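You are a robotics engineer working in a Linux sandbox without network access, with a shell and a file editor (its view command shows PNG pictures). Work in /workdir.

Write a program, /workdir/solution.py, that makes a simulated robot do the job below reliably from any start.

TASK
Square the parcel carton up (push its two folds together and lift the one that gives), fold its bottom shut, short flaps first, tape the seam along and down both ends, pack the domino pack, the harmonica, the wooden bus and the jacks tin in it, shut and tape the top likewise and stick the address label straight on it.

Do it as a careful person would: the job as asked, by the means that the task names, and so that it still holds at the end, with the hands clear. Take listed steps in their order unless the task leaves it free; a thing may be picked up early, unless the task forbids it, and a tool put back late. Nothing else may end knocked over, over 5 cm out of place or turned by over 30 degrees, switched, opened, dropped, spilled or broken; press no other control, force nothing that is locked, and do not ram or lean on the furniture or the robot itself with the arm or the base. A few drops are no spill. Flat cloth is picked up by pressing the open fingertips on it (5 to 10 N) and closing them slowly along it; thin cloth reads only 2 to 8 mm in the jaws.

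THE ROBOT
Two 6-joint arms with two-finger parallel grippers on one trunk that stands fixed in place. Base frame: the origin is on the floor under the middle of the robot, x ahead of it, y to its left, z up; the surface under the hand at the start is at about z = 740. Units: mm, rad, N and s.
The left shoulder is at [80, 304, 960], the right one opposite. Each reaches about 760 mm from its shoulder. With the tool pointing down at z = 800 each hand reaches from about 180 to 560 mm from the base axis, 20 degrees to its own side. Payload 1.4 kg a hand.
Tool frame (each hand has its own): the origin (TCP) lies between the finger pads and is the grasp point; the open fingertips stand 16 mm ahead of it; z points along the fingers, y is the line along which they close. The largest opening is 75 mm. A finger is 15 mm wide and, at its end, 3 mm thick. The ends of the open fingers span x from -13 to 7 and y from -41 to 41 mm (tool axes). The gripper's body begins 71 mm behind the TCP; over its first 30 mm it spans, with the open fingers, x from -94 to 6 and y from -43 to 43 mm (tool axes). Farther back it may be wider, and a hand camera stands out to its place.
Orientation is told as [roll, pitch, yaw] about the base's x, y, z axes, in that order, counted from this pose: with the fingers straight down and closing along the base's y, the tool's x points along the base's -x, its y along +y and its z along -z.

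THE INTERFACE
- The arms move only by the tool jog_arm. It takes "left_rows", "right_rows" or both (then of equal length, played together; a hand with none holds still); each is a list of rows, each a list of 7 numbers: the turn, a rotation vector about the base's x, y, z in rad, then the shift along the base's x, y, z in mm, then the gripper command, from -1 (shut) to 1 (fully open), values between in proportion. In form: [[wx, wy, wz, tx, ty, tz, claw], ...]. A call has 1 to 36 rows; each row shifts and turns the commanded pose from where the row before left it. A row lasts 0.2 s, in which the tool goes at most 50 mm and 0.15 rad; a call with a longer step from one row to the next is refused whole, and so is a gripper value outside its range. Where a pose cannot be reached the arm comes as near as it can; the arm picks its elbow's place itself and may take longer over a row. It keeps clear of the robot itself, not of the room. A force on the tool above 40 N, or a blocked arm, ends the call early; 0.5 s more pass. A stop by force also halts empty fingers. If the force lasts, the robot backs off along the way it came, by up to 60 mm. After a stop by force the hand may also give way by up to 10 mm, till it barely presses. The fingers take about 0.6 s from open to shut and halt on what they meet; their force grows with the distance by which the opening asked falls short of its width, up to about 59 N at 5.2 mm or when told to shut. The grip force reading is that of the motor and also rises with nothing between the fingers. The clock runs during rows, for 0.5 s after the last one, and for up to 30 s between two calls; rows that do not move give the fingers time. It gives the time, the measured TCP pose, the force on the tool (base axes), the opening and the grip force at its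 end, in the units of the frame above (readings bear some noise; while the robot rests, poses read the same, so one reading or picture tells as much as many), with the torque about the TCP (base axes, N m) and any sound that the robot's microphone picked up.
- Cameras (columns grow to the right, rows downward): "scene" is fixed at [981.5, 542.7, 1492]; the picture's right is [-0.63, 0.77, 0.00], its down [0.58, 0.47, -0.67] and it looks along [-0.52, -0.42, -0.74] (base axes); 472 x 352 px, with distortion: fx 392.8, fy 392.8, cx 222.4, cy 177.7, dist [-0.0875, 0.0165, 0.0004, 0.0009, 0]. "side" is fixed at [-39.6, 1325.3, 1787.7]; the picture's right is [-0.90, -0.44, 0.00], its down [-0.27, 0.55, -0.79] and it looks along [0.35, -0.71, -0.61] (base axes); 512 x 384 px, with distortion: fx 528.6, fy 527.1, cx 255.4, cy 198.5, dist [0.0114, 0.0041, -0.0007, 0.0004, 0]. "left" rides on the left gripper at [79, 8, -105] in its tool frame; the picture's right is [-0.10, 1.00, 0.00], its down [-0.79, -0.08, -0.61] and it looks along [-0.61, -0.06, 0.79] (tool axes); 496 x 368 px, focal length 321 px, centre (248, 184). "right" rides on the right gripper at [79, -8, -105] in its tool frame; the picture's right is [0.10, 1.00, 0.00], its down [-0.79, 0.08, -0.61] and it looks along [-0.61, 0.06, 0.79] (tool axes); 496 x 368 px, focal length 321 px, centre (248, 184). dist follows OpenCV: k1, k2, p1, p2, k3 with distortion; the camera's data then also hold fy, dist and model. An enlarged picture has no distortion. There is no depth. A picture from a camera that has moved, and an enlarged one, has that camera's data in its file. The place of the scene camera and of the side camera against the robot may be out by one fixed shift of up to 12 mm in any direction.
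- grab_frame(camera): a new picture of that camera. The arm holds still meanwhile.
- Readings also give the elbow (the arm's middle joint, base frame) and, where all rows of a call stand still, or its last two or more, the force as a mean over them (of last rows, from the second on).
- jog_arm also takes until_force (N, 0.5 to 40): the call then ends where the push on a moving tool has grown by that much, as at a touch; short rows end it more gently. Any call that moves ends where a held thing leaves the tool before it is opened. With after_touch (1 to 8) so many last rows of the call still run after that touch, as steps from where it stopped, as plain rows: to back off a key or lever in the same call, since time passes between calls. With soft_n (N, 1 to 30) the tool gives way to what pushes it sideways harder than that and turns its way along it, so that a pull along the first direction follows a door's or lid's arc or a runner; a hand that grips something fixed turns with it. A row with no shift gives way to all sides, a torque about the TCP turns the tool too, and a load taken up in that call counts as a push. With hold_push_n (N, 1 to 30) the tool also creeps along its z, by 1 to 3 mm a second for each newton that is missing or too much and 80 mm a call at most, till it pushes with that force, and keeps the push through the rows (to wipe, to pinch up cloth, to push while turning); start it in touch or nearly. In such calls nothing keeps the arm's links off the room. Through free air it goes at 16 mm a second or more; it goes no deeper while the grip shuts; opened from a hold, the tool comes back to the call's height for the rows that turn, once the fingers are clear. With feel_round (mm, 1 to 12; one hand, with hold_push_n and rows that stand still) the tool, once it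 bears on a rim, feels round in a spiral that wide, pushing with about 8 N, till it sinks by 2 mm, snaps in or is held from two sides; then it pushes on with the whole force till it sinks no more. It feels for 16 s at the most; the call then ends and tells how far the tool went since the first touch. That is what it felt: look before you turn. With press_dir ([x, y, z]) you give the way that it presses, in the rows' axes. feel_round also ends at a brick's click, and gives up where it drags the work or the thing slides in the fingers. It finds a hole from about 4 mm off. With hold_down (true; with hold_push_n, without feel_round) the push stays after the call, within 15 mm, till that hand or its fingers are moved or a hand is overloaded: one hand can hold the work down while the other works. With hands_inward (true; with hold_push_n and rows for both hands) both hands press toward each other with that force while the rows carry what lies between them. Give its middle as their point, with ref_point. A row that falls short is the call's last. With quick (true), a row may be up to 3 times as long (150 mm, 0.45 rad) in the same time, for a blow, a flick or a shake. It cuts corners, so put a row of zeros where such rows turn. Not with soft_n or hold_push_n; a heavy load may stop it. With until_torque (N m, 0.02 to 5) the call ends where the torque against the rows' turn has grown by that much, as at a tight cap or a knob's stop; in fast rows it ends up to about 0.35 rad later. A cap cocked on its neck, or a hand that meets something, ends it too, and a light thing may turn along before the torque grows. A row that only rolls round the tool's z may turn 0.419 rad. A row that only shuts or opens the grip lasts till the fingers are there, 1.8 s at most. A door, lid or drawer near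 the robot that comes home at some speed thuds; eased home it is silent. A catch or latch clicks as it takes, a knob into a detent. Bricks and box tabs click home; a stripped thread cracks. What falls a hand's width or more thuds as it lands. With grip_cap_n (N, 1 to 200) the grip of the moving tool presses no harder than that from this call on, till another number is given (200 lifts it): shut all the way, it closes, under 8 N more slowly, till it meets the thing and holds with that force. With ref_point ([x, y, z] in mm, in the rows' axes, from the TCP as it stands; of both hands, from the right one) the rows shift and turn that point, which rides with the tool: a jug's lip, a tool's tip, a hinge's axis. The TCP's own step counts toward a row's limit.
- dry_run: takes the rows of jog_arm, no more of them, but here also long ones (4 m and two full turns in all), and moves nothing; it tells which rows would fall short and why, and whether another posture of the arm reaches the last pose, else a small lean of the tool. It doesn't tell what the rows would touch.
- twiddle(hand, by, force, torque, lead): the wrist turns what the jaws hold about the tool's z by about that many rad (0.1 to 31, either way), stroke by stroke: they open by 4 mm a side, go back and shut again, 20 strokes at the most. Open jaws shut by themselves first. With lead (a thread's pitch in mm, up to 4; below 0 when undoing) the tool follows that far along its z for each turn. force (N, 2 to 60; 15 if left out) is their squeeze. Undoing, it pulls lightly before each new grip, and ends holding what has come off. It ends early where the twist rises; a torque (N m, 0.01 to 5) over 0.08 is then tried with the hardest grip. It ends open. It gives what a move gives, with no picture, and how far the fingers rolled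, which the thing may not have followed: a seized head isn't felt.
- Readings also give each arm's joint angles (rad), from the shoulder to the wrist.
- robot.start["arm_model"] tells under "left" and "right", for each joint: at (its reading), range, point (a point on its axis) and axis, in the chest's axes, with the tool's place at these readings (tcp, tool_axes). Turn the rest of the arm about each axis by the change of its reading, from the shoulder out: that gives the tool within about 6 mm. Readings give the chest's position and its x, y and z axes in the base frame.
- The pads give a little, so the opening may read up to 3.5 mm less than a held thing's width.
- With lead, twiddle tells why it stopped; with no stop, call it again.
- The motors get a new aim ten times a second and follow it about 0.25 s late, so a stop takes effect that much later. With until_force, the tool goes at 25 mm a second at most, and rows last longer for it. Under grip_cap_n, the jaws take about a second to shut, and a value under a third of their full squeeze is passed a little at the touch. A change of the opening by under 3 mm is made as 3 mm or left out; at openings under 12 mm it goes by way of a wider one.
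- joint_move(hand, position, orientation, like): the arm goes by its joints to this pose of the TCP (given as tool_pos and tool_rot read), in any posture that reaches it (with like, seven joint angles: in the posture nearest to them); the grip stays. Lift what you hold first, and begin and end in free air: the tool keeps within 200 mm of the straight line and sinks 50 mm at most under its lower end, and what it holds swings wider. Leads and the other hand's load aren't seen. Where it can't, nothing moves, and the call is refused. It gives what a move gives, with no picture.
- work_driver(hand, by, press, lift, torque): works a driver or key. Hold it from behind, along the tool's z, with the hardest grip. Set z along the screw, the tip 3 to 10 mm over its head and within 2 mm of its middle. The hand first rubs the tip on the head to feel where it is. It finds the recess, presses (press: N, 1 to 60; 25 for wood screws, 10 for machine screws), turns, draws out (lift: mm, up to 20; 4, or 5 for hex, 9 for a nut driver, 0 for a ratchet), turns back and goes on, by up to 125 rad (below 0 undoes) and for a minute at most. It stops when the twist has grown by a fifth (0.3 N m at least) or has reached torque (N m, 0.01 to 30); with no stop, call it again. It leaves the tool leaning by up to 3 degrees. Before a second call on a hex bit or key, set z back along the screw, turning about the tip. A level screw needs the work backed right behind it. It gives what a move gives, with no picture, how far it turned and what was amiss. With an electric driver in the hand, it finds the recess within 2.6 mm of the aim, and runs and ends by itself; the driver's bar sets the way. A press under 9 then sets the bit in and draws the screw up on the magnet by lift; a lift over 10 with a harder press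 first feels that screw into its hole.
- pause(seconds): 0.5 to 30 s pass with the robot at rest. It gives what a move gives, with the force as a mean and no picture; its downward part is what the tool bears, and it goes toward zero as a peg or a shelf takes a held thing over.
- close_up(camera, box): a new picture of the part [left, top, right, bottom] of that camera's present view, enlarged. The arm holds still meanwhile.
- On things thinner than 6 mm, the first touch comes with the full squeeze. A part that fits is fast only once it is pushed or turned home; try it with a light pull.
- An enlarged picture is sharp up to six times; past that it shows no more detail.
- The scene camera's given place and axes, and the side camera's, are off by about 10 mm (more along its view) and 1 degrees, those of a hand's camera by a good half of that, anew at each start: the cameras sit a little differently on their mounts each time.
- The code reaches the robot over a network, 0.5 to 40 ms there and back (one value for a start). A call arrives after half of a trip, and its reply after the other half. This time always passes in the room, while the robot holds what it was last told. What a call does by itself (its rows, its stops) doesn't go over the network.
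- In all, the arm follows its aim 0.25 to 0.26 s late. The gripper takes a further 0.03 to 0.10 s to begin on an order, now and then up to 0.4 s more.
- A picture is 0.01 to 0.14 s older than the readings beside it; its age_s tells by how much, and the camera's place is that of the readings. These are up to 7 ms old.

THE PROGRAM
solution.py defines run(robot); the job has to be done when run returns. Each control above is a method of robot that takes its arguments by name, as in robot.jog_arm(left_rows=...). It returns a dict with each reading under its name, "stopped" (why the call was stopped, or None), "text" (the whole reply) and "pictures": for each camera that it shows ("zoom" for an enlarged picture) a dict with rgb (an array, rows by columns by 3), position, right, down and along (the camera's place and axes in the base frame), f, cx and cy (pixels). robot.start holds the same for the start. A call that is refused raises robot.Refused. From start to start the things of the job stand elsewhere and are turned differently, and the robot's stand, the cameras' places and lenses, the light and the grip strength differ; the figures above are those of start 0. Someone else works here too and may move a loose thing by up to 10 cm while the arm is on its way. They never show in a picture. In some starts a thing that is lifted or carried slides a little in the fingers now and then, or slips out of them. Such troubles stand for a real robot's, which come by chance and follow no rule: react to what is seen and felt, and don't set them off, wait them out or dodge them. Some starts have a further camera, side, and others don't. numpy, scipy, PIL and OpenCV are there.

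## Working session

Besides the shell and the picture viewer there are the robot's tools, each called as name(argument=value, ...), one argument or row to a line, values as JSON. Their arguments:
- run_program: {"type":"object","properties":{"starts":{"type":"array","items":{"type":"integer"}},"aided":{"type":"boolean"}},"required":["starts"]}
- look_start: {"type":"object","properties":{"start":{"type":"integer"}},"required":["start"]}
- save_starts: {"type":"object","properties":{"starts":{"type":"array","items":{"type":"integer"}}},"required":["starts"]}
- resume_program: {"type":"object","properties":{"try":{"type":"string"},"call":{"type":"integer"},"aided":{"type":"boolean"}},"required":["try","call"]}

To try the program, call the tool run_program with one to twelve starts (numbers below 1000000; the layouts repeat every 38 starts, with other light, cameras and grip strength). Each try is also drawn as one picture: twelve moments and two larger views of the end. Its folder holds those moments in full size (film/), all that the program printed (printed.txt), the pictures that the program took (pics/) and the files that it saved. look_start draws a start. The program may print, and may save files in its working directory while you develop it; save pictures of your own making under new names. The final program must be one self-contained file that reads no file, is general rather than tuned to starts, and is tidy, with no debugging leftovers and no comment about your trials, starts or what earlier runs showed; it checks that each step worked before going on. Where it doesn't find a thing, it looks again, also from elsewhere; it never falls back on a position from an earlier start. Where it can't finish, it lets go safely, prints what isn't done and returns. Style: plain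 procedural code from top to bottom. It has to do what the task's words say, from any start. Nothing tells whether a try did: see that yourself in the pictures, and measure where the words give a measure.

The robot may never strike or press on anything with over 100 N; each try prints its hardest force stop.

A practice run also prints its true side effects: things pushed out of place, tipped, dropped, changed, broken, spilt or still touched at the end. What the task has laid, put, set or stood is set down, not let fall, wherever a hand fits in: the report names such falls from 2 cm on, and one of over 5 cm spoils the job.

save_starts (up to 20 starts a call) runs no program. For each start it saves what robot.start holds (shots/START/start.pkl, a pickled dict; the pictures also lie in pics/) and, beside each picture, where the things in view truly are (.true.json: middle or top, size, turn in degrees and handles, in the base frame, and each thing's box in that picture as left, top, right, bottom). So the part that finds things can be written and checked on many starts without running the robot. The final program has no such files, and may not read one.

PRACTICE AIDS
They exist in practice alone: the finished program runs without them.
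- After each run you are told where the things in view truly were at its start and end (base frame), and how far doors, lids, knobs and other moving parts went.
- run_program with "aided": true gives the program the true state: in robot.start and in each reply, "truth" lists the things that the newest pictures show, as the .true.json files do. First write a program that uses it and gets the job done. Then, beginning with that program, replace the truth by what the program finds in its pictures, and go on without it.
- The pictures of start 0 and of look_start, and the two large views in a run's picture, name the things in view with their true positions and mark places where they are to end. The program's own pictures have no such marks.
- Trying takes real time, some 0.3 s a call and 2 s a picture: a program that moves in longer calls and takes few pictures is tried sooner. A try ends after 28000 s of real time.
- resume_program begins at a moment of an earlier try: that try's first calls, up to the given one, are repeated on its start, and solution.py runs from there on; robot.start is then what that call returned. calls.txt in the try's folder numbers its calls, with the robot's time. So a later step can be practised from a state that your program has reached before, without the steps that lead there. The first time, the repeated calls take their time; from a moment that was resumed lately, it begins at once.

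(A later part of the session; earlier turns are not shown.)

```bash
cd /workdir; cat src/p2_camera.py src/p3_calib.py src/p4_things.py
```

```text
# ---------------------------------------------------------------- pictures

def place_camera(view, errors):
    """The view with its camera's true place and axes; errors[9:] is the shift and turn of its mount."""
    p, R = corrected(view["hand"], view["joints"], view["torques"], errors)
    offset, turned = view["mount"]
    return dict(view, tool=(p, R), eye=p + R @ (offset + errors[9:12]), axes=R @ rot(errors[12:15]) @ turned)


def project(view, points):
    """Pixel places and depths of points."""
    seen = (points - view["eye"]) @ view["axes"]
    return view["centre"] + view["focal"] * seen[..., :2] / np.maximum(seen[..., 2:], 1), seen[..., 2]


def sample(image, pixels, outside=0):
    flat = pixels.astype(np.float32).reshape(-1, pixels.shape[-2], 2)
    values = cv2.remap(image, flat, None, cv2.INTER_LINEAR, borderValue=(outside,) * 3)
    return values.reshape(pixels.shape[:-1] + image.shape[2:])


def rays_through(view, pixels):
    ones = np.ones(pixels.shape[:-1] + (1,))
    return np.concatenate([(pixels - view["centre"]) / view["focal"], ones], -1) @ view["axes"].T


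def unhidden(view):
    """1 where the picture shows the room, 0 where the robot is in the way."""
    p, R = view["tool"]
    own = view["own"][view["own"][:, 2] > -100]
    balls = np.vstack([np.column_stack([p + own[:, :3] @ R.T, own[:, 3] + 3]), view["other"] + vec(0, 0, 0, 14)])
    height, width = view["rgb"].shape[:2]
    rays = rays_through(view, np.dstack(np.meshgrid(np.arange(1.5, width, 4), np.arange(1.5, height, 4))))
    rays /= np.linalg.norm(rays, axis=2, keepdims=True)
    offsets = balls[:, :3] - view["eye"]
    free = (rays @ offsets.T < np.sqrt(np.abs((offsets ** 2).sum(1) - balls[:, 3] ** 2))).all(2)
    return cv2.resize(cv2.morphologyEx(free.astype(np.float32), cv2.MORPH_OPEN, np.ones((5, 5))), (width, height))


def make_view(hand, picture):
    p, R = read_pose(hand)
    q, other = joints_for(hand, p, R)[0], OTHER[hand]
    turned = axes(picture["right"], picture["down"], picture["along"])
    view = dict(hand=hand, joints=q, torques=weight_torques(hand, q), rgb=picture["rgb"].astype(np.float32),
                focal=picture["f"], centre=vec(picture["cx"], picture["cy"]) - 0.5,
                mount=(R.T @ (picture["position"] - p), R.T @ turned), own=hand_balls(hand, jaw_width(hand)),
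                other=arm_balls(other, present_joints(other), tool_balls(other)))
    view = place_camera(view, state["errors"][hand])
    return dict(view, free=unhidden(view))


def snapshot(hand):
    return make_view(hand, command("grab_frame", camera=hand)["pictures"][hand])


def vantage(hand, target, distance, toward, steep, others=()):
    """Joint angles from which the hand's camera sees the target, about so far off and in about that direction."""
    offset, turned = state["mount"][hand]
    sight = unit(turned @ vec(0, -0.3, 1))
    across = unit(Y - sight * sight[1])
    in_tool, here, options = axes(sight, across, cross(sight, across)), present_joints(hand), []
    for aside in np.arange(-1.6, 1.61, 0.4):
        for slope in np.clip(steep + vec(-0.4, -0.2, 0, 0.2), 0.3, 1.5):
            facing = rot(Z * (toward + aside)) @ rot(Y * slope)
            for roll in np.arange(-2, 2.1, 0.5):
                R = facing @ rot(X * roll) @ in_tool.T
                for scale in (0.8, 1, 1.2):
                    q, margin = motor_joints(hand, (target - facing[:, 0] * distance * scale - R @ offset, R))
                    cost = (aside * np.cos(slope)) ** 2 + 2 * (slope - steep) ** 2 + 3 * (scale - 1) ** 2
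                    if margin > 0.12:
                        options.append((cost + 0.02 * norm(q - here) ** 2, *q))
    boxes, tool = obstacles(), tool_balls(hand)
    for option in sorted(options):
        q = vec(*option[1:])
        if clearance(hand, q, tool, boxes) > 25 and all(balls_gap(arm_balls(hand, q, tool), other) > 70 for other in others):
            return q
    raise RuntimeError(f"the {hand} camera cannot be aimed at {target.round()}")


def look(targets, distance, toward=1.2, steep=0.95):
    """Views of the hands' targets; each hand looks inward by `toward` from straight ahead."""
    goals, taken = {}, [arm_balls(hand, present_joints(hand), tool_balls(hand)) for hand in HANDS if hand not in targets]
    for hand, target in targets.items():
        state["opening"][hand] = state["opening"][hand] if len(state["load"][hand]) else FULL_OPENING
        goals[hand] = vantage(hand, target, distance, -SIDE[hand] * toward, steep, taken)
        taken.append(arm_balls(hand, goals[hand], tool_balls(hand)))
    travel_joints(goals)
    return [snapshot(hand) for hand in targets]


def ground_grid(x_range, y_range, z, cell):
    xs, ys = np.meshgrid(np.arange(*x_range, cell), np.arange(*y_range, cell), indexing="ij")
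    return np.stack([xs, ys, np.full(xs.shape, z)], -1).astype(float)


def evidence(views, images, points):
    """Sum over the views of their images at the points, and how many views see each point."""
    total, count = 0, 0
    for view, image in zip(views, images):
        pixels, depth = project(view, points)
        seen = sample(view["free"], pixels) * (depth > 30)
        total, count = total + seen * sample(image, pixels), count + seen
    return total, count


def first_hits(view, pixels, boxes):
    """For each pixel the number of the stacked box that it shows, -1 for none."""
    middles, Rs, halves = boxes
    start, way = (view["eye"] - middles)[:, None] @ Rs, rays_through(view, pixels)[None] @ Rs + 1e-12
    one, two = (-halves[:, None] - start) / way, (halves[:, None] - start) / way
    enter, leave = np.minimum(one, two).max(2), np.maximum(one, two).min(2)
    enter = np.where((enter < leave) & (enter > 0), enter, np.inf)
    return np.where(np.isinf(enter.min(0)), -1, enter.argmin(0))


def edge_marks(solid, spacing):
    """Marks along all edges of a solid: box number, place in that box's half sizes, and the edge's axis."""
    marks = []
    for number, (_, _, half) in enumerate(solid):
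        for axis in range(3):
            count = int(2 * half[axis] / spacing + 0.4)
            for along in (np.arange(count) + 0.5) / max(count, 1) * 2 - 1:
                marks += [(number, *np.roll([along, a, b], axis), axis) for a in (-1, 1) for b in (-1, 1)]
    marks = np.array(marks)
    return marks[:, 0].astype(int), marks[:, 1:4], marks[:, 4].astype(int)


def mark_points(boxes, numbers, places):
    middles, Rs, halves = boxes
    return middles[numbers] + (Rs[numbers] @ (places * halves[numbers])[..., None])[..., 0]


def outline(view, solid, others, marks):
    """The marks on a solid's outline: box numbers, places, pixels, outward normals and the box of `others` behind."""
    numbers, places, axis = marks
    boxes = stack(solid + others)
    points = mark_points(boxes, numbers, places)
    pixels, depth = project(view, points)
    along = project(view, points + boxes[1][numbers, :, axis])[0] - pixels
    normals = along[:, ::-1] * vec(1, -1) / (np.linalg.norm(along, axis=1)[:, None] + 1e-9)
    keep = (depth > 30) & (sample(view["free"], pixels) > 0.9)
    numbers, places, pixels, normals = numbers[keep], places[keep], pixels[keep], normals[keep]
    one, two = (first_hits(view, pixels + s * 0.3 * normals, boxes) for s in (-1, 1))
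    swap = two == numbers
    inner, outer = np.where(swap, two, one), np.where(swap, one, two)
    keep = (inner == numbers) & ((outer < 0) | (outer >= len(solid)))
    normals = np.where(swap[:, None], -normals, normals)
    return [part[keep] for part in (numbers, places, pixels, normals, np.maximum(outer - len(solid), -1))]


def find_edges(view, signal, pixels, normals, reach):
    """Along each normal, where the signal drops from above to below zero: the pixel, and whether there is one."""
    if not len(pixels):
        return pixels, np.zeros(0, bool)
    steps = np.arange(-reach - 4, reach + 4.1, 0.5)
    line = pixels[:, None] + steps[None, :, None] * normals[:, None]
    sideways = (normals[:, ::-1] * vec(1, -1))[:, None]
    profile = sum(sample(signal, line + k * sideways) for k in (-1.5, 0, 1.5)) / 3
    sums, at, rows = np.cumsum(profile, 1), np.arange(8, len(steps) - 8), np.arange(len(pixels))
    contrast = np.minimum(sums[:, at - 1] - sums[:, at - 7], sums[:, at] - sums[:, at + 6]) / 6
    drop = profile[:, at - 2] - profile[:, at + 2]
    free = sample(view["free"], line)
    usable = (contrast > 0.1) & (free[:, at - 6] > 0.9) & (free[:, at + 6] > 0.9)
    worth = np.where(usable, drop * (1 - 0.4 * np.abs(steps[at]) / reach), 0)
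    best = np.clip(worth.argmax(1), 1, len(at) - 2)
    before, peak, after = (drop[rows, best + k] for k in (-1, 0, 1))
    fine = np.clip(0.25 * (before - after) / np.minimum(before - 2 * peak + after, -1e-6), -0.5, 0.5)
    return pixels + (steps[at][best] + fine)[:, None] * normals, worth[rows, best] > 0.2


def warmth(view):
    """About 1 on card and -1 on the green board."""
    red, green = view["rgb"][..., 0], view["rgb"][..., 1]
    return 8 * (red - green) / (red + green + 20)


# ---------------------------------------------------------------- calibration

BOARD_TOP, BOARD_HALF = 749, vec(180, 460, 4.5)
CARD = 3.5
LONG, SHORT = 220, 150                  # the carton's inner sizes
LONG_WALL, SHORT_WALL, FLAP = 91, 82, 76
SURVEY = ((0.42, 0.14, 1.93, 0.72, 1.45, -1.83), (-0.29, 0.37, 1.57, 1.34, 1.2, -1.6),
          (0.67, -0.15, 2.16, 0.6, 1.63, -0.78), (0.7, 0.15, 2.03, 1.06, 2.45, -0.62),
          (-0.35, 0.1, 1.6, 1.35, 1.57, 0.0), (0.49, 0.33, 1.66, 1.3, 2.05, 0.78),
          (-0.1, 0.0, 2.37, 0.72, 0.46, 1.35), (-0.77, -0.07, 2.53, 0.88, 0.35, 1.65),
          (0.1, -0.1, 1.6, 1.4, 1.57, 0.3))
ERROR_SPREAD = vec(0.004, 0.004, 0.004, 0.045, 0.02, 0.05, 9, 9, 9, 6, 6, 6, 0.008, 0.008, 0.008)
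CARD_GLOW = 0.7                         # pixels by which blur spreads the brighter side of an edge
FINGERTIPS = vec([6, -39, 16], [6, 39, 16])


def board_solid(x, y, yaw):
    return [(vec(x, y, BOARD_TOP - BOARD_HALF[2]), rot(Z * yaw), BOARD_HALF)]


def flat_solid(x, y, yaw):
    """The carton as it lies folded flat: four walls in two layers, each with its two flaps."""
    Q, solid = rot(Z * yaw), []
    for side, z, slope, length, wall in ((75, 4, 0, LONG, LONG_WALL), (-110, 6.3, -0.035, SHORT, SHORT_WALL),
                                         (-75, 11, 0, LONG, LONG_WALL), (110, 8.3, -0.035, SHORT, SHORT_WALL)):
        middle, R = vec(x, y, BOARD_TOP) + Q @ vec(0, side, z), Q @ rot(X * slope)
        solid.append((middle, R, vec(wall, length, CARD) / 2))
        solid += [(middle + Q @ X * s * (wall + FLAP) / 2, R, vec(FLAP, length - 6, CARD) / 2) for s in (-1, 1)]
    return solid


def fingertip_pixels(views):
    """The open fingers' tips: the upper ends of the two wedges that stay dark in all pictures."""
    steady = np.percentile([view["rgb"].max(2) for view in views], 70, axis=0).astype(np.float32)
    p, R = views[0]["tool"]
    tips = []
    for u, v in project(views[0], p + FINGERTIPS @ R.T)[0].astype(int):
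        patch = cv2.resize(steady[v - 50:v + 70, u - 60:u + 60], None, fx=4, fy=4)
        dark = patch < (np.percentile(patch[320:], 8) + np.median(patch[:160])) / 2
        _, labels, stats, _ = cv2.connectedComponentsWithStats(dark.astype(np.uint8))
        rows, columns = np.nonzero(labels == 1 + stats[1:, cv2.CC_STAT_AREA].argmax())
        tips.append((vec(columns[rows < rows.min() + 10].mean(), rows.min() - 0.5) + 0.5) / 4 - 0.5 + (u - 60, v - 50))
    return np.array(tips)


def fingertip_misfit(view, tips):
    p, R = view["tool"]
    return 4 * (project(view, p + FINGERTIPS @ R.T)[0] - tips).ravel()


def best_rectangle(image, grid, half, rim, yaws):
    """Place and yaw of the rectangle that has the most of the image inside it and the least round it."""
    cell = grid[0, 1, 1] - grid[0, 0, 1]
    span = int((norm(half) + rim) / cell)
    offsets = np.stack(np.mgrid[-span:span + 1, -span:span + 1], -1) * cell
    results = []
    for yaw in yaws:
        beyond = (np.abs(offsets @ rot(Z * yaw)[:2, :2]) - half).max(-1)
        fit = cv2.filter2D(image, -1, np.sign(-beyond) * (beyond < rim), borderType=cv2.BORDER_CONSTANT)
        results.append((fit.max(), *grid.reshape(-1, 3)[fit.argmax(), :2], yaw))
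    return vec(*max(results)[1:])


def rough_layout(views):
    """Board and flat carton, to a few centimetres, from a map of what is green."""
    grid = ground_grid((60, 860), (-760, 760), BOARD_TOP, 6)
    total, count = evidence(views, [np.clip(3.3 - 3 * np.abs(warmth(view) + 1.3), -1, 1) for view in views], grid)
    green = total / (count + 0.5)
    board = best_rectangle(green + 0.5 * count / (count + 0.5), grid, BOARD_HALF[:2], 50, np.arange(-0.12, 0.13, 0.03))
    on_board = (np.abs((grid[..., :2] - board[:2]) @ rot(Z * board[2])[:2, :2]) < BOARD_HALF[:2] - 15).all(-1)
    return board, best_rectangle(-green * on_board, grid, vec(121, 185), 35, np.arange(-0.8, 0.81, 0.05))


def calibrate(views):
    """Fit the errors of both arms and cameras, the board and the flat carton to the edges in the views."""
    tips, start = {}, []
    for hand in HANDS:
        own = [view for view in views if view["hand"] == hand]
        tips[hand] = fingertip_pixels(own)
        start.append(least_squares(lambda e: fingertip_misfit(place_camera(own[0], e), tips[hand]),
                                   np.zeros(15), 0, ERROR_SPREAD, 1e3))

    def placed(x):
        return [place_camera(view, x[:15] if view["hand"] == "left" else x[15:30]) for view in views]

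    views = [dict(view, free=unhidden(view), warmth=warmth(view)) for view in placed(np.concatenate(start))]
    x = prior = np.concatenate([*start, *rough_layout(views)])
    spread = np.concatenate([ERROR_SPREAD, ERROR_SPREAD, (100, 100, 0.2) * 2])
    marks = edge_marks(flat_solid(0, 0, 0) + board_solid(0, 0, 0), 12)

    def misfit(x):
        boxes, cameras = stack(flat_solid(*x[33:]) + board_solid(*x[30:33])), placed(x)
        edges = [((project(view, mark_points(boxes, numbers, places))[0] - pixels) * normals).sum(1)
                 for view, (numbers, places, pixels, normals) in zip(cameras, found)]
        own = {view["hand"]: view for view in cameras}
        return np.concatenate([fingertip_misfit(own[hand], tips[hand]) for hand in HANDS] + edges)

    for reach in (45, 35, 25, 15, 8, 5):
        flat, board, found = flat_solid(*x[33:]), board_solid(*x[30:33]), []
        for view in placed(x):
            card = outline(view, flat, board, [part[marks[0] < 12] for part in marks])
            rim = outline(view, board, flat, [part[marks[0] == 12] * k for part, k in zip(marks, (0, 1, 1))])
            card, rim = [part[card[4] == 0] for part in card], [part[rim[4] < 0] for part in rim]
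            numbers, places, pixels, normals = map(np.concatenate, zip(card, (rim[0] + 12, rim[1], rim[2], -rim[3])))
            pixels, good = find_edges(view, view["warmth"], pixels, normals, reach)
            found.append((numbers[good], places[good], (pixels - CARD_GLOW * normals)[good], normals[good]))
        x = least_squares(misfit, x, prior, spread, reach / 5, 3)
    state["errors"] = {"left": x[:15], "right": x[15:30]}
    for view in placed(x):
        p, R = view["tool"]
        state["mount"][view["hand"]] = R.T @ (view["eye"] - p), R.T @ view["axes"]
    return placed(x), x[30:33], x[33:], np.abs(misfit(x))


# ---------------------------------------------------------------- finding things

# Ranges of log(red / green), log(blue / green) and log brightness, counted from the carton's colour.
COLOURS = {"card": ((-0.06, 0.15), (-0.2, 0.06), (-9, 0.3)), "board": ((-0.8, -0.33), (0.08, 0.42), (-9, 9)),
           "wood": ((-0.2, -0.04), (0.03, 0.22), (-0.3, 9)), "blue": ((-9, -0.35), (0.55, 9), (-9, 9)),
           "red": ((0.2, 9), (0.0, 9), (-9, 9)), "yellow": ((-0.35, 0.08), (-9, -0.12), (-9, 9)),
           "orange": ((0.0, 9), (-9, -0.12), (-9, 9)), "steel": ((-0.3, -0.12), (0.19, 0.5), (-1.5, 9)),
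           "white": ((-0.34, -0.12), (0.24, 0.55), (0.0, 9)), "black": ((-0.36, -0.1), (0.27, 0.7), (-9, -0.5))}
ITEMS = {"domino pack": (vec(90, 46, 28), "blue"), "jacks tin": (vec(52, 52, 28), "red"),
         "wooden bus": (vec(80, 32, 30), "yellow"), "harmonica": (vec(102, 28, 20), "steel")}
FEEDER, LABEL = vec(118, 120, 75), vec(100, 76, 0.4)
ROLL, ROLLER, ROLLER_RADIUS, GUN_HALF_WIDTH = vec(38, 11, 0), vec(142, -51, 0), 11.5, 29
CORNERS = vec(*[(i, j, k) for i in (-1, 1) for j in (-1, 1) for k in (-1, 1)])


def silhouette(view, solid):
    """1 where the picture would show the solid."""
    middles, Rs, halves = stack(solid)
    pixels, depths = project(view, middles[:, None] + (CORNERS * halves[:, None]) @ Rs.transpose(0, 2, 1))
    mask = np.zeros(view["free"].shape, np.uint8)
    for corners in (pixels[depths.min(1) > 15] * 16).astype(np.int32):
        cv2.fillConvexPoly(mask, cv2.convexHull(corners), 1, cv2.LINE_8, 4)
    return mask


def log_colours(view):
    red, green, blue = np.log(cv2.GaussianBlur(view["rgb"], (3, 3), 0.6) + 6).transpose(2, 0, 1)
    return np.dstack([red - green, blue - green, green])


def learn_colours(views, flat, board):
    """Each camera's colour of card, and how strongly it tells the board from that."""
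    for hand in HANDS:
        on_card, on_board = [], []
        for view in (view for view in views if view["hand"] == hand):
            colours, free, card = log_colours(view), view["free"] > 0.9, silhouette(view, flat) > 0
            on_card.append(colours[free & card])
            on_board.append(colours[free & ~card & (silhouette(view, board) > 0) & (warmth(view) < 0)])
        card = np.median(np.vstack(on_card), 0)
        strength = norm((np.median(np.vstack(on_board), 0) - card)[:2]) / 0.55
        state["colour"][hand] = card, vec(strength, strength, 1)


def coloured(view, names):
    """From 0 to 1, how well each pixel has one of these colours."""
    if "tints" not in view:
        card, strength = state["colour"][view["hand"]]
        view["tints"] = ((log_colours(view) - card) / strength).astype(np.float32)
    fits = []
    for name in names:
        low, high = np.array(COLOURS[name], np.float32).T
        fits.append(np.minimum(view["tints"] - low, high - view["tints"]).min(2))
    return np.clip(np.max(fits, 0) / 0.05 + 0.5, 0, 1)


def signal(view, own, around=("board", "wood"), hidden_by=()):
    """1 on a thing's own colours, -1 on those round it, 0 where the picture does not tell."""
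    image = (coloured(view, own) - coloured(view, around)) * view["free"]
    covering = [box for name in hidden_by for box in state["solids"].get(name, [])]
    return image * (1 - cv2.dilate(silhouette(view, covering), np.ones((5, 5)))) if covering else image


def fit_shape(views, signals, shape, guess, spread, rounds=16):
    """The figures for which shape(figures) covers most of the signals, and the signals' mean on it."""
    def covered(figures, images):
        solid = shape(figures)
        masks = [silhouette(view, solid) for view in views]
        return sum(cv2.mean(image, mask)[0] * cv2.countNonZero(mask) for image, mask in zip(images, masks))

    chance, size = np.random.default_rng(0), len(guess)
    middle, scatter, best = np.zeros(size), np.eye(size), np.zeros(size)
    for _ in range(rounds):
        trials = np.vstack([best, chance.multivariate_normal(middle, scatter, 8 * size + 16)])
        worth = [covered(guess + trial * spread, signals) - 3 * trial @ trial for trial in trials]
        elite = trials[np.argsort(worth)[::-1][:len(trials) // 5]]
        scatter = 0.35 * scatter + 0.65 * (elite - middle).T @ (elite - middle) / len(elite)
        middle, best = elite.mean(0), elite[0]
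    figures = guess + middle * spread
    return figures, covered(figures, signals) / (covered(figures, [view["free"] for view in views]) + 300)


def search_map(views, signals, z, half, near=None):
    """The best place and yaw, on or just off the board, for a level rectangle at height z."""
    x, y, _ = state["board"]
    grid = ground_grid((x - 290, x + 260), (y - 560, y + 560), z, 4)
    if near is not None:
        grid = ground_grid((near[0] - 190, near[0] + 190), (near[1] - 190, near[1] + 190), z, 4)
    total, count = evidence(views, signals, grid)
    inside = (np.abs(grid[..., :2] - (x, y)) < BOARD_HALF[:2] + 50).all(-1)
    return best_rectangle((total / (count + 0.7) + 0.25) * inside - 0.25, grid, half, 8, np.arange(0, np.pi, 0.15))


def item_solid(name, x, y, yaw, z=None):
    half = ITEMS[name][0] / 2
    middle = vec(x, y, BOARD_TOP + half[2] if z is None else z)
    return drum(middle, np.eye(3), half[0], half[2]) if name == "jacks tin" else [(middle, rot(Z * yaw), half)]


def gun_solid(middle, R, nose=True):
    """The tape gun: x runs from the handle to the roller, z along the roller."""
    solid = [(middle + R @ vec(x, -17.5, 0), R, vec(21.5, 11.5, 16)) for x in (-131.5, -88.5, -45.5)]
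    solid += drum(middle + R @ ROLL, R, 54, 25)
    if nose:
        solid += [(middle + R @ vec(112, -36, 0), R @ rot(Z * -0.5), vec(42, 18, GUN_HALF_WIDTH)),
                  (middle + R @ ROLL, R, vec(22, 22, GUN_HALF_WIDTH))]
    return solid


def lying_gun(x, y, yaw, nose=True):
    return gun_solid(vec(x, y, BOARD_TOP + GUN_HALF_WIDTH), rot(Z * yaw), nose)


def feeder_solid(x, y, yaw):
    return [(vec(x, y, BOARD_TOP + FEEDER[2] / 2), rot(Z * yaw), FEEDER / 2)]


def label_solid(x, y, yaw, z=BOARD_TOP + FEEDER[2]):
    return [(vec(x, y, z), rot(Z * yaw), LABEL / 2)]


def see_item(name, views, near=None):
    size, colour = ITEMS[name]
    signals = [signal(view, [colour], hidden_by=[other for other in ("gun", "feeder", "label")]) for view in views]
    guess = search_map(views, signals, BOARD_TOP + size[2], size[:2] / 2, near)
    return fit_shape(views, signals, lambda f: item_solid(name, *f), guess, vec(5, 5, 0.12))


def see_gun(views):
    signals = [signal(view, ["red", "orange"]) for view in views]
    hub = search_map(views, [signal(view, ["orange"], ["board"]) + 0.6 * signal(view, ["red"], ["wood"]) for view in views],
                     BOARD_TOP + 54, vec(47, 47))
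    yaws = np.arange(-np.pi, np.pi, 0.04)
    handles = vec(*hub[:2], BOARD_TOP + 45) + np.array([[rot(Z * yaw) @ vec(x, -28, 0) for x in range(-185, -70, 8)]
                                                        for yaw in yaws])
    total, count = evidence(views, [signal(view, ["red"]) for view in views], handles)
    yaw = yaws[(total / (count + 0.7)).sum(1).argmax()]
    guess = vec(*(hub[:2] - (rot(Z * yaw) @ ROLL)[:2]), yaw)
    return fit_shape(views, signals, lambda f: lying_gun(*f, nose=False), guess, vec(6, 6, 0.06))


def see_label(views):
    signals = [signal(view, ["white"], ["board", "wood", "black"]) for view in views]
    guess = search_map(views, signals, BOARD_TOP + FEEDER[2], LABEL[:2] / 2)
    figures, quality = fit_shape(views, signals, lambda f: label_solid(*f), guess, vec(4, 4, 0.08))
    return vec(*figures[:2], wrap(figures[2], np.pi)), quality
```

```bash
cd /workdir; cat src/p5_carton.py
```

```text
# ---------------------------------------------------------------- the carton
# A carton is told by its stance and eight figures: x, y, yaw, the angle between its walls, and the
# folds of the two short and the two long flaps at the end that is worked on.

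SQUARE = np.pi / 2
HALF_LONG, HALF_SHORT = (LONG + CARD) / 2, (SHORT + CARD) / 2
HINGE_RISE = (SHORT_WALL / 2, SHORT_WALL / 2, LONG_WALL / 2, LONG_WALL / 2)
RIM = -LONG_WALL / 2 - FLAP
LOWER_FINGER = vec(0, -FULL_OPENING / 2, 16)


def carton_frame(stance, figures):
    """The carton's middle, its long way, the way across, and the way to the end that is worked on."""
    x, y, yaw, shear = figures[:4]
    along = heading(yaw)
    if stance == "lying":
        return vec(x, y, BOARD_TOP + CARD / 2 + HALF_SHORT * np.sin(shear)), along, Z, cross(Z, along)
    height = LONG_WALL / 2 + (FLAP if stance == "on flaps" else CARD / 2)
    return vec(x, y, BOARD_TOP + height), along, cross(along, Z), Z


def walls(stance, figures):
    """Middle and outward direction of the two short and the two long walls."""
    middle, along, across, _ = carton_frame(stance, figures)
    sine, cosine = np.sin(figures[3]), np.cos(figures[3])
    return ([(middle + s * HALF_LONG * along, s * (along * sine + across * cosine)) for s in (1, -1)]
            + [(middle + s * HALF_SHORT * (across * sine - along * cosine), s * across) for s in (1, -1)])


def carton_solid(stance, figures):
    up, solid = carton_frame(stance, figures)[3], []
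    other_end = SQUARE if stance == "on bottom" else 0
    for (middle, out), rise, length, fold in zip(walls(stance, figures), HINGE_RISE, (SHORT, SHORT, LONG, LONG), figures[4:]):
        edge = cross(up, out)
        solid.append((middle, axes(out, edge, up), vec(CARD / 2, length / 2 + CARD / 2, rise)))
        for way, angle in ((up, fold), (-up, other_end)):
            flap, face = way * np.cos(angle) - out * np.sin(angle), out * np.cos(angle) + way * np.sin(angle)
            solid.append((middle + way * rise + flap * FLAP / 2, axes(face, edge, flap), vec(CARD, length - 6, FLAP) / 2))
    return solid


def expect_carton(stance=None, place=None, yaw=None, shear=None, short=None, long=None):
    """Note what a step should have made of the carton."""
    figures = state["carton"][1].copy()
    for part, value in ((slice(0, 2), place), (2, yaw), (3, shear), (slice(4, 6), short), (slice(6, 8), long)):
        if value is not None:
            figures[part] = value
    state["carton"] = stance or state["carton"][0], figures
    state["solids"]["carton"] = carton_solid(*state["carton"])


def card_signals(views):
    return [signal(view, ["card"], ["board", "wood", "white", "black", "steel"], ["gun"]) for view in views]


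def see_carton(shear=0.02, short=0.02, long=0.02):
    """Measure the carton; the arguments tell how unsure its angles are. It is sought further if it has moved."""
    stance, figures = state["carton"]
    views = []
    for toward, doubt in ((1.2, 1), (0.6, 4), (1.7, 6)):
        middle = carton_frame(stance, figures)[0]
        views += look({hand: middle + Z * 15 for hand in HANDS}, 400, toward)
        signals, spread = card_signals(views), vec(12, 12, 0.08, shear, short, short, long, long)
        rough = fit_shape(views, signals, lambda f: carton_solid(stance, [*f, *figures[3:]]), figures[:3], 2 * doubt * spread[:3], 10)[0]
        found, quality = fit_shape(views, signals, lambda f: carton_solid(stance, f), vec(*rough, *figures[3:]),
                                   spread * vec(0.5, 0.5, 0.5, 1, 1, 1, 1, 1), 22)
        report("carton", views, found, quality)
        if quality > 0.45:
            state["carton"] = stance, found
            expect_carton()
            return found
    raise RuntimeError("the carton is not where or how it should be")


def hinges(kind):
    """Each hand's short or long flap of the standing carton: its hinge's middle, the way out, and its number."""
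    numbers = (0, 1) if kind == "short" else (2, 3)
    sides = walls(*state["carton"])
    chosen = {hand: max(numbers, key=lambda k: SIDE[hand] * sides[k][1][1]) for hand in HANDS}
    return {hand: (sides[k][0] + Z * HINGE_RISE[k], sides[k][1], k) for hand, k in chosen.items()}


def flap_face(hinge, fold):
    """The outward direction of a flap's outer face."""
    return hinge[1] * np.cos(fold) + Z * np.sin(fold)


def on_flap(hinge, fold, radius, gap):
    return hinge[0] + flap_face(hinge, fold + SQUARE) * radius + flap_face(hinge, fold) * gap


def leaning_in(hand, out, lean):
    """Turns a tool that points down so that it leans against a face that looks along `out`."""
    return rot(Z * (azimuth(SIDE[hand] * out) - SQUARE)) @ rot(X * -SIDE[hand] * lean)


def pointing(toward, tilt):
    """Fingers tilted from straight down toward an azimuth."""
    return rot(Z * toward) @ rot(Y * -tilt) @ DOWN


def both(pose_of, *steps):
    return {hand: [pose_of(hand, *step) for step in steps] for hand in HANDS}


def park(*hands):
    travel_joints({hand: vec(-0.3, -0.05, 1.55, 1.3, SQUARE, 0) for hand in hands})


def work_place(yaw):
    """Where (x, y, yaw) the carton is put so that the hands reach it and it stays clear of gun and feeder."""
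    x, y, _ = state["board"]
    return vec(max(420, x - 92), np.clip(0, y - 70, y + 40), yaw)


def press_down(goals, force, at=TIP):
    """Bring fingertips down on a surface at about these poses; returns by how much it lay higher."""
    move({hand: [pose, pushing(hand, pose, -force * Z, at)] for hand, pose in goals.items()}, 4, wait=1)
    return {hand: (tool_pose(hand)[0] + tool_pose(hand)[1] @ at - p - R @ at)[2] for hand, (p, R) in goals.items()}


def raised(pose, by):
    return pose[0] + Z * by, pose[1]


def see_flat():
    """Measure the flat carton."""
    flat, views = state["flat"], []
    for toward, doubt in ((1.0, 1), (0.4, 4)):
        views += look({hand: vec(*flat[:2], BOARD_TOP) + Y * 60 * SIDE[hand] for hand in HANDS}, 360, toward, 1.2)
        signals = card_signals(views)
        found = fit_shape(views, signals, lambda f: flat_solid(*f), flat, vec(25, 25, 0.1) * doubt, 10)[0]
        found, quality = fit_shape(views, signals, lambda f: flat_solid(*f), found, vec(4, 4, 0.02), 10)
        report("flat", views, found, quality)
        if quality > 0.7:
            state["flat"], state["solids"]["carton"] = found, flat_solid(*found)
            return found
    raise RuntimeError("the flat carton is not to be seen")


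def slide_flat(goal):
    """Slide the flat carton to the goal (x, y, yaw) under two fingertips."""
    start = state["flat"]

    def pose(hand, share, force=0, height=0):
        x, y, yaw = start + (goal - start) * share
        spot = vec(x, y, BOARD_TOP + 11 + height) + rot(Z * yaw) @ vec(-10, 120 * SIDE[hand], 0)
        return pushing(hand, within_reach(hand, placing(spot, pointing(-0.4 * SIDE[hand], 0.15))), -force * Z)

    travel({hand: pose(hand, 0, height=45) for hand in HANDS}, opening=0)
    move(both(pose, (0,), (0, 6)), 6, wait=1)
    held = {hand: tip_place(hand) - pose(hand, 0)[0] for hand in HANDS}
    move(both(pose, *[(share, 6) for share in (0.25, 0.5, 0.75, 1)]), 10)
    for _ in range(2):
        lags = {hand: level(pose(hand, 1)[0] + held[hand] - tip_place(hand)) for hand in HANDS}
        play({hand: [(state["aim"][hand][0] + lags[hand], state["aim"][hand][1], 0)] for hand in HANDS}, 8, 0.12)
    here = {hand: tool_pose(hand) for hand in HANDS}
    move({hand: [raised(here[hand], 3), raised(here[hand], 50)] for hand in HANDS}, 15)
    state["flat"], state["solids"]["carton"] = goal, flat_solid(*goal)


def pin_pose(flat, forward, height):
    """The left fingertip at the free rim of the flat carton's lower layer."""
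    Q = rot(Z * flat[2])
    return placing(vec(*flat[:2], BOARD_TOP) + Q @ vec(RIM + forward, 65, height), Q @ rot(Y * -0.65) @ rot(Z * -SQUARE) @ DOWN)


def shovel_pose(flat, inward, height, angle=0.0):
    """One open finger of the right hand at the fold that gives."""
    Q, lean, pitch = rot(Z * flat[2]), np.interp(angle, (0, 0.4), (0.58, 1)), np.interp(angle, (1.4, 1.75), (-0.45, 0.15))
    spot = vec(*flat[:2], BOARD_TOP) + Q @ vec(RIM + 30, inward - (LONG + SHORT) / 2, height)
    return placing(spot, Q @ rot(X * lean) @ rot(Y * pitch) @ DOWN, LOWER_FINGER)


def raised_tube(flat, shear):
    middle = flat[:2] + heading(flat[2] + SQUARE)[:2] * SHORT / 2 * (1 - np.cos(shear))
    return vec(*middle, flat[2] + SQUARE, shear, 0, 0, 0, 0)


def room_to_raise(flat):
    """The free room round both hands and the carton while its fold is raised."""
    boxes = obstacles(("table", "carton"))
    tube = as_balls(flat_solid(*flat) + carton_solid("lying", raised_tube(flat, np.radians(124))), (np.zeros(3), np.eye(3)))
    return min(room_for("left", pin_pose(flat, -12, 0), boxes, 0), distances(tube[:, :3], boxes).min(),
               room_for("right", shovel_pose(flat, -8, 0), boxes, FULL_OPENING),
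               room_for("right", shovel_pose(flat, 28, 55, 0.4), boxes, FULL_OPENING), 100 * (0.32 - abs(flat[2] + 0.08)))


def lift_fold():
    """Hold the lower layer down by its free rim, and raise the fold that gives well past upright."""
    flat, radius, finger = state["flat"], 147, LOWER_FINGER
    Q = rot(Z * flat[2])

    def pin(forward, height):
        return pin_pose(flat, forward, height)

    def shovel(inward, height):
        return shovel_pose(flat, inward, height)

    def lifting(angle):
        r = radius - 17 * min(angle, 0.7) - np.interp(angle, (1.2, 1.6), (0, 5))
        force = Q @ (1.5 * (angle < 1.5) * vec(0, np.cos(angle), -np.sin(angle)) + vec(0, np.sin(angle), np.cos(angle)))
        return pushing("right", shovel_pose(flat, 14 + radius - r * np.cos(angle), 1.5 + r * np.sin(angle), angle), force, finger)

    state["opening"].update(left=0, right=FULL_OPENING)
    travel({"left": pin(-12, 35), "right": shovel(-8, 35)})
    pin_floor = press_down({"left": pin(-12, 0)}, 4)["left"]
    shovel_floor = press_down({"right": shovel(-8, 0)}, 3, finger)["right"]
    settle({"left": pin(-12, pin_floor + 6.5)}, 6)
    move({"left": [pin(8, pin_floor + 6.5), pin(8, pin_floor + 2)]}, 5)
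    move({"left": [pushing("left", tool_pose("left"), Q @ vec(3, 0, -15))]}, 10)
    move({"right": [shovel(-8, shovel_floor + 1), shovel(14, shovel_floor + 1)]}, 5)
    sweep = [lifting(angle) for angle in np.radians([*range(10, 121, 10), 124])]
    move({"right": sweep}, 12)
    command("pause", seconds=8)
    move({"right": sweep[-2:5:-1]}, 12)
    shift("right", Q @ vec(0, -50, 10), 15)
    p, R = tool_pose("left")
    move({"left": [(p + Q @ vec(-4, 0, 15), R), (p + Q @ vec(-20, 0, 60), R)]}, 15)
    state["carton"] = "lying", raised_tube(flat, 1.25)
    expect_carton()


def stand_up():
    """Take the lying tube by its upper long flap and stand it on its other end."""
    stance, figures = state["carton"]
    shear, yaw, goal, last_yaw = figures[3], figures[2] - SQUARE, work_place(SQUARE)[:2], -0.25
    hinge = walls(stance, figures)[2][0] - heading(yaw) * LONG_WALL / 2

    def holding(hinge, yaw, slope, free):
        frame = rot(Z * yaw) @ rot(Y * slope)
        fingers = vec(np.cos(0.7), np.sin(0.7), 0)
        return hinge - frame @ vec(free, 10, 0), frame @ axes(cross(-Z, fingers), -Z, fingers)

    def tipped(angle, lift):
        tall, deep = SHORT + CARD, LONG_WALL + FLAP
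        out = tall * np.sin(angle) - deep * np.cos(angle) - HALF_SHORT
        height = (tall * np.sin(shear) + CARD / 2) * np.cos(angle) + deep * np.sin(angle) + lift
        return holding(vec(*goal, BOARD_TOP) + rot(Z * last_yaw) @ vec(out, -HALF_SHORT * np.cos(shear), height),
                       last_yaw, min(angle + 0.15, SQUARE), 60)

    p, R = holding(hinge, yaw, 0.6, 52)
    ahead, left = heading(yaw), heading(yaw + SQUARE)
    p = vec(*p[:2], hinge[2] + 6) - 6 * ahead
    park("left")
    travel({"right": (p - 50 * ahead - 40 * left + 50 * Z, R)}, opening=56)
    move({"right": [(p - 35 * ahead - 20 * left, R), (p, R)]}, 25)
    move({"right": [(p + Z * 5, R, 37), (p + Z * 15, R, 19), (p + Z * 35, R, 0), (p + Z * 60, R),
                    (p + Z * 90 - 10 * ahead, R)]}, wait=1, grip_cap_n=200)
    if jaw_width("right") > 1:
        move({"right": [tipped(*step) for step in ((0.75, 15), (0.95, 12), (1.15, 2), (1.3, -1), (1.45, -3), (1.57, -5))]},
             25, 0.1, wait=1)
        expect_carton("on flaps", goal, last_yaw + SQUARE)
    grip(["right"], 45)
    p, R = tool_pose("right")
    move({"right": [within_reach("right", (p - 55 * R[:, 2], R))]})


def true_up(beyond, back):
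    """Hold the standing tube by its short flaps, shear it beyond square so that its creases set, and bring it back."""
    stance, (x, y, yaw, shear) = state["carton"][0], state["carton"][1][:4]
    yaw, goal = wrap(yaw - SQUARE, np.pi) + SQUARE, work_place(SQUARE)[:2]
    rim = carton_frame(*state["carton"])[0][2] + SHORT_WALL / 2 + FLAP

    def pose(hand, place, yaw, shear, height):
        spot = vec(*place, rim + height) + SIDE[hand] * HALF_LONG * heading(yaw)
        return within_reach(hand, (spot, pointing(yaw + shear - np.pi, 0.55)), 0.03)

    travel({hand: pose(hand, (x, y), yaw, shear, 40) for hand in HANDS}, opening=45)
    move(both(pose, ((x, y), yaw, shear, -15)), 20)
    grip(HANDS, 0, 5, grip_cap_n=200)
    if min(map(jaw_width, HANDS)) > 1:
        move(both(pose, *[(goal, 1.36 - 0.3 * (a - SQUARE), a, -13) for a in np.linspace(SQUARE, beyond, 4)]), 15, 0.08)
        command("pause", seconds=8)
        move(both(pose, *[(goal, SQUARE - 0.55 * (a - SQUARE), a, -14) for a in np.linspace(beyond, back, 4)]), 15, 0.08)
        expect_carton(stance, goal, SQUARE, SQUARE)
    grip(HANDS, 45, 5)
    move({hand: [within_reach(hand, raised(tool_pose(hand), 55))] for hand in HANDS})


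def turn_carton(place):
    """Slide and turn the standing carton, held by an upright long flap with the right hand."""
    goal, last_yaw = place[:2], place[2]
    middle, yaw = carton_frame(*state["carton"])[0], wrap(state["carton"][1][2] - 0.8, np.pi) + 0.8

    def pose(share, back=0, lift=0):
        along = heading(yaw + (last_yaw - yaw) * share)
        spot = middle + vec(*(goal - middle[:2]) * share, LONG_WALL / 2 + 60 + lift) + HALF_SHORT * cross(along, Z)
        fingers = along * np.sin(0.7) - Z * np.cos(0.7)
        return within_reach("right", (spot - back * fingers, axes(cross(cross(Z, along), fingers), cross(Z, along), fingers)), 0.03)

    park("left")
    travel({"right": pose(0, 60, 15)}, opening=42)
    move({"right": [pose(0)]}, 25)
    grip(["right"], 0, grip_cap_n=200)
    if jaw_width("right") > 1:
        move({"right": [pose(share, lift=1) for share in np.linspace(0, 1, 6)]}, 20, 0.1)
        expect_carton(place=goal, yaw=last_yaw)
    grip(["right"], 42)
    p, R = tool_pose("right")
    move({"right": [within_reach("right", (p - 60 * R[:, 2], R))]})


def fold_short_flaps(farthest):
    """Fold both short flaps at once, so far past flat that they spring back no higher than flat."""
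    hinge = hinges("short")

    def pose(hand, degrees, force=0, radius=52, gap=0):
        fold, face = np.radians(degrees), flap_face(hinge[hand], np.radians(degrees))
        lean = np.interp(degrees, (0, 45, 90, 120, 150), (1.05, 0.9, 0.72, 0.6, 0.42))
        R = (rot(face * -SIDE[hand] * 0.3 * max(0, 1 - degrees / 60)) @ leaning_in(hand, hinge[hand][1], lean)
             @ rot(Z * -SIDE[hand] * SQUARE) @ DOWN)
        at = vec(np.interp(degrees, (55, 85), (-5, 6)), 0, 16)
        touching = placing(on_flap(hinge[hand], fold, radius, gap + CARD / 2), R, at)
        return within_reach(hand, touching) if gap else pushing(hand, touching, -force * face, at)

    travel({hand: pose(hand, 0, gap=30) for hand in HANDS}, opening=48)
    move(both(pose, *[(a, min(a / 4, 5)) for a in (5, *range(15, farthest - 5, 15), farthest)]), 10)
    command("pause", seconds=6)
    move(both(pose, (135,), (120,), (100,), (80,), (60,), (10, 0, 95, 20)), 15)
    expect_carton(short=SQUARE)


def fold_long_flap(hand):
    """Crease one long flap while the other hand braces the opposite wall."""
    hinge, other = hinges("long"), OTHER[hand]

    def pose(hand, degrees, radius, gap, lean):
        R = leaning_in(hand, hinge[hand][1], lean) @ rot(Y * -0.24) @ DOWN
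        return within_reach(hand, placing(on_flap(hinge[hand], np.radians(degrees), radius, gap + 2.5), R))

    def folding(degrees, gap=0):
        lean = np.interp(degrees, (0, 20, 45, 90), (1.35, 1.25, 0.9, 0.55))
        return pose(hand, degrees, np.interp(degrees, (10, 50), (46, 52)), gap, lean)

    def bracing(gap):
        return pose(other, 0, -9, gap, 1.25)

    travel({hand: folding(0, 25), other: bracing(25)}, opening=0)
    move({hand: [folding(0, 3)], other: [bracing(-3)]}, 10)
    move({hand: [folding(a, -3) for a in (10, 20, 35, 50, 70, 85, 97)]}, 10)
    command("pause", seconds=6)
    move({hand: [folding(70), folding(45), folding(20, 25)], other: [bracing(gap) for gap in (10, 25, 25)]}, 15)
    state["carton"][1][4 + hinge[hand][2]] = 0.9
    expect_carton()


def turn_over():
    """Lift the carton between two fingertips near one lower end, so that it swings round, and tip it on its bottom."""
    middle, along = carton_frame(*state["carton"])[:2]
    near, goal = -along * np.sign(along[0]), work_place(0)[:2]
    grasp, reach = middle + 30 * near - 58 * Z, vec(HALF_LONG + CARD / 2 + 30, LONG_WALL / 2 + CARD / 2 + 58)
    edge = vec(*goal, BOARD_TOP) + near * (HALF_LONG + CARD / 2)

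    def pose(hand, point, gap=0, force=0):
        out = SIDE[hand] * cross(near, Z)
        R = leaning_in(hand, out, 0.78) @ rot(Y * -0.24) @ DOWN
        return pushing(hand, placing(point + out * (HALF_SHORT + CARD + gap), R), -force * out)

    def above_edge(angle, lift):
        return edge + (norm(reach) + lift) * (Z * np.cos(angle) - near * np.sin(angle))

    travel({hand: pose(hand, grasp + Z * 20, 30) for hand in HANDS}, opening=0)
    move(both(pose, (grasp, 20), (grasp, 3)), 15)
    move(both(pose, (grasp, 0, 5)), 4, wait=2)
    last = above_edge(np.arctan2(*reach), -2)
    for point in (vec(*grasp[:2], BOARD_TOP + norm(reach) + 15), above_edge(0.15, 15)):
        move(both(pose, (point, 0, 5)), 10, wait=3)
    move(both(pose, *[(above_edge(angle, -2), 0, 5) for angle in (0.2, 0.45, 0.7)], (last, 0, 5)), 8, wait=1)
    move(both(pose, (last,)), 5)
    move(both(pose, (last, 30)), 15)
    expect_carton("on bottom", goal, short=0, long=0)
```

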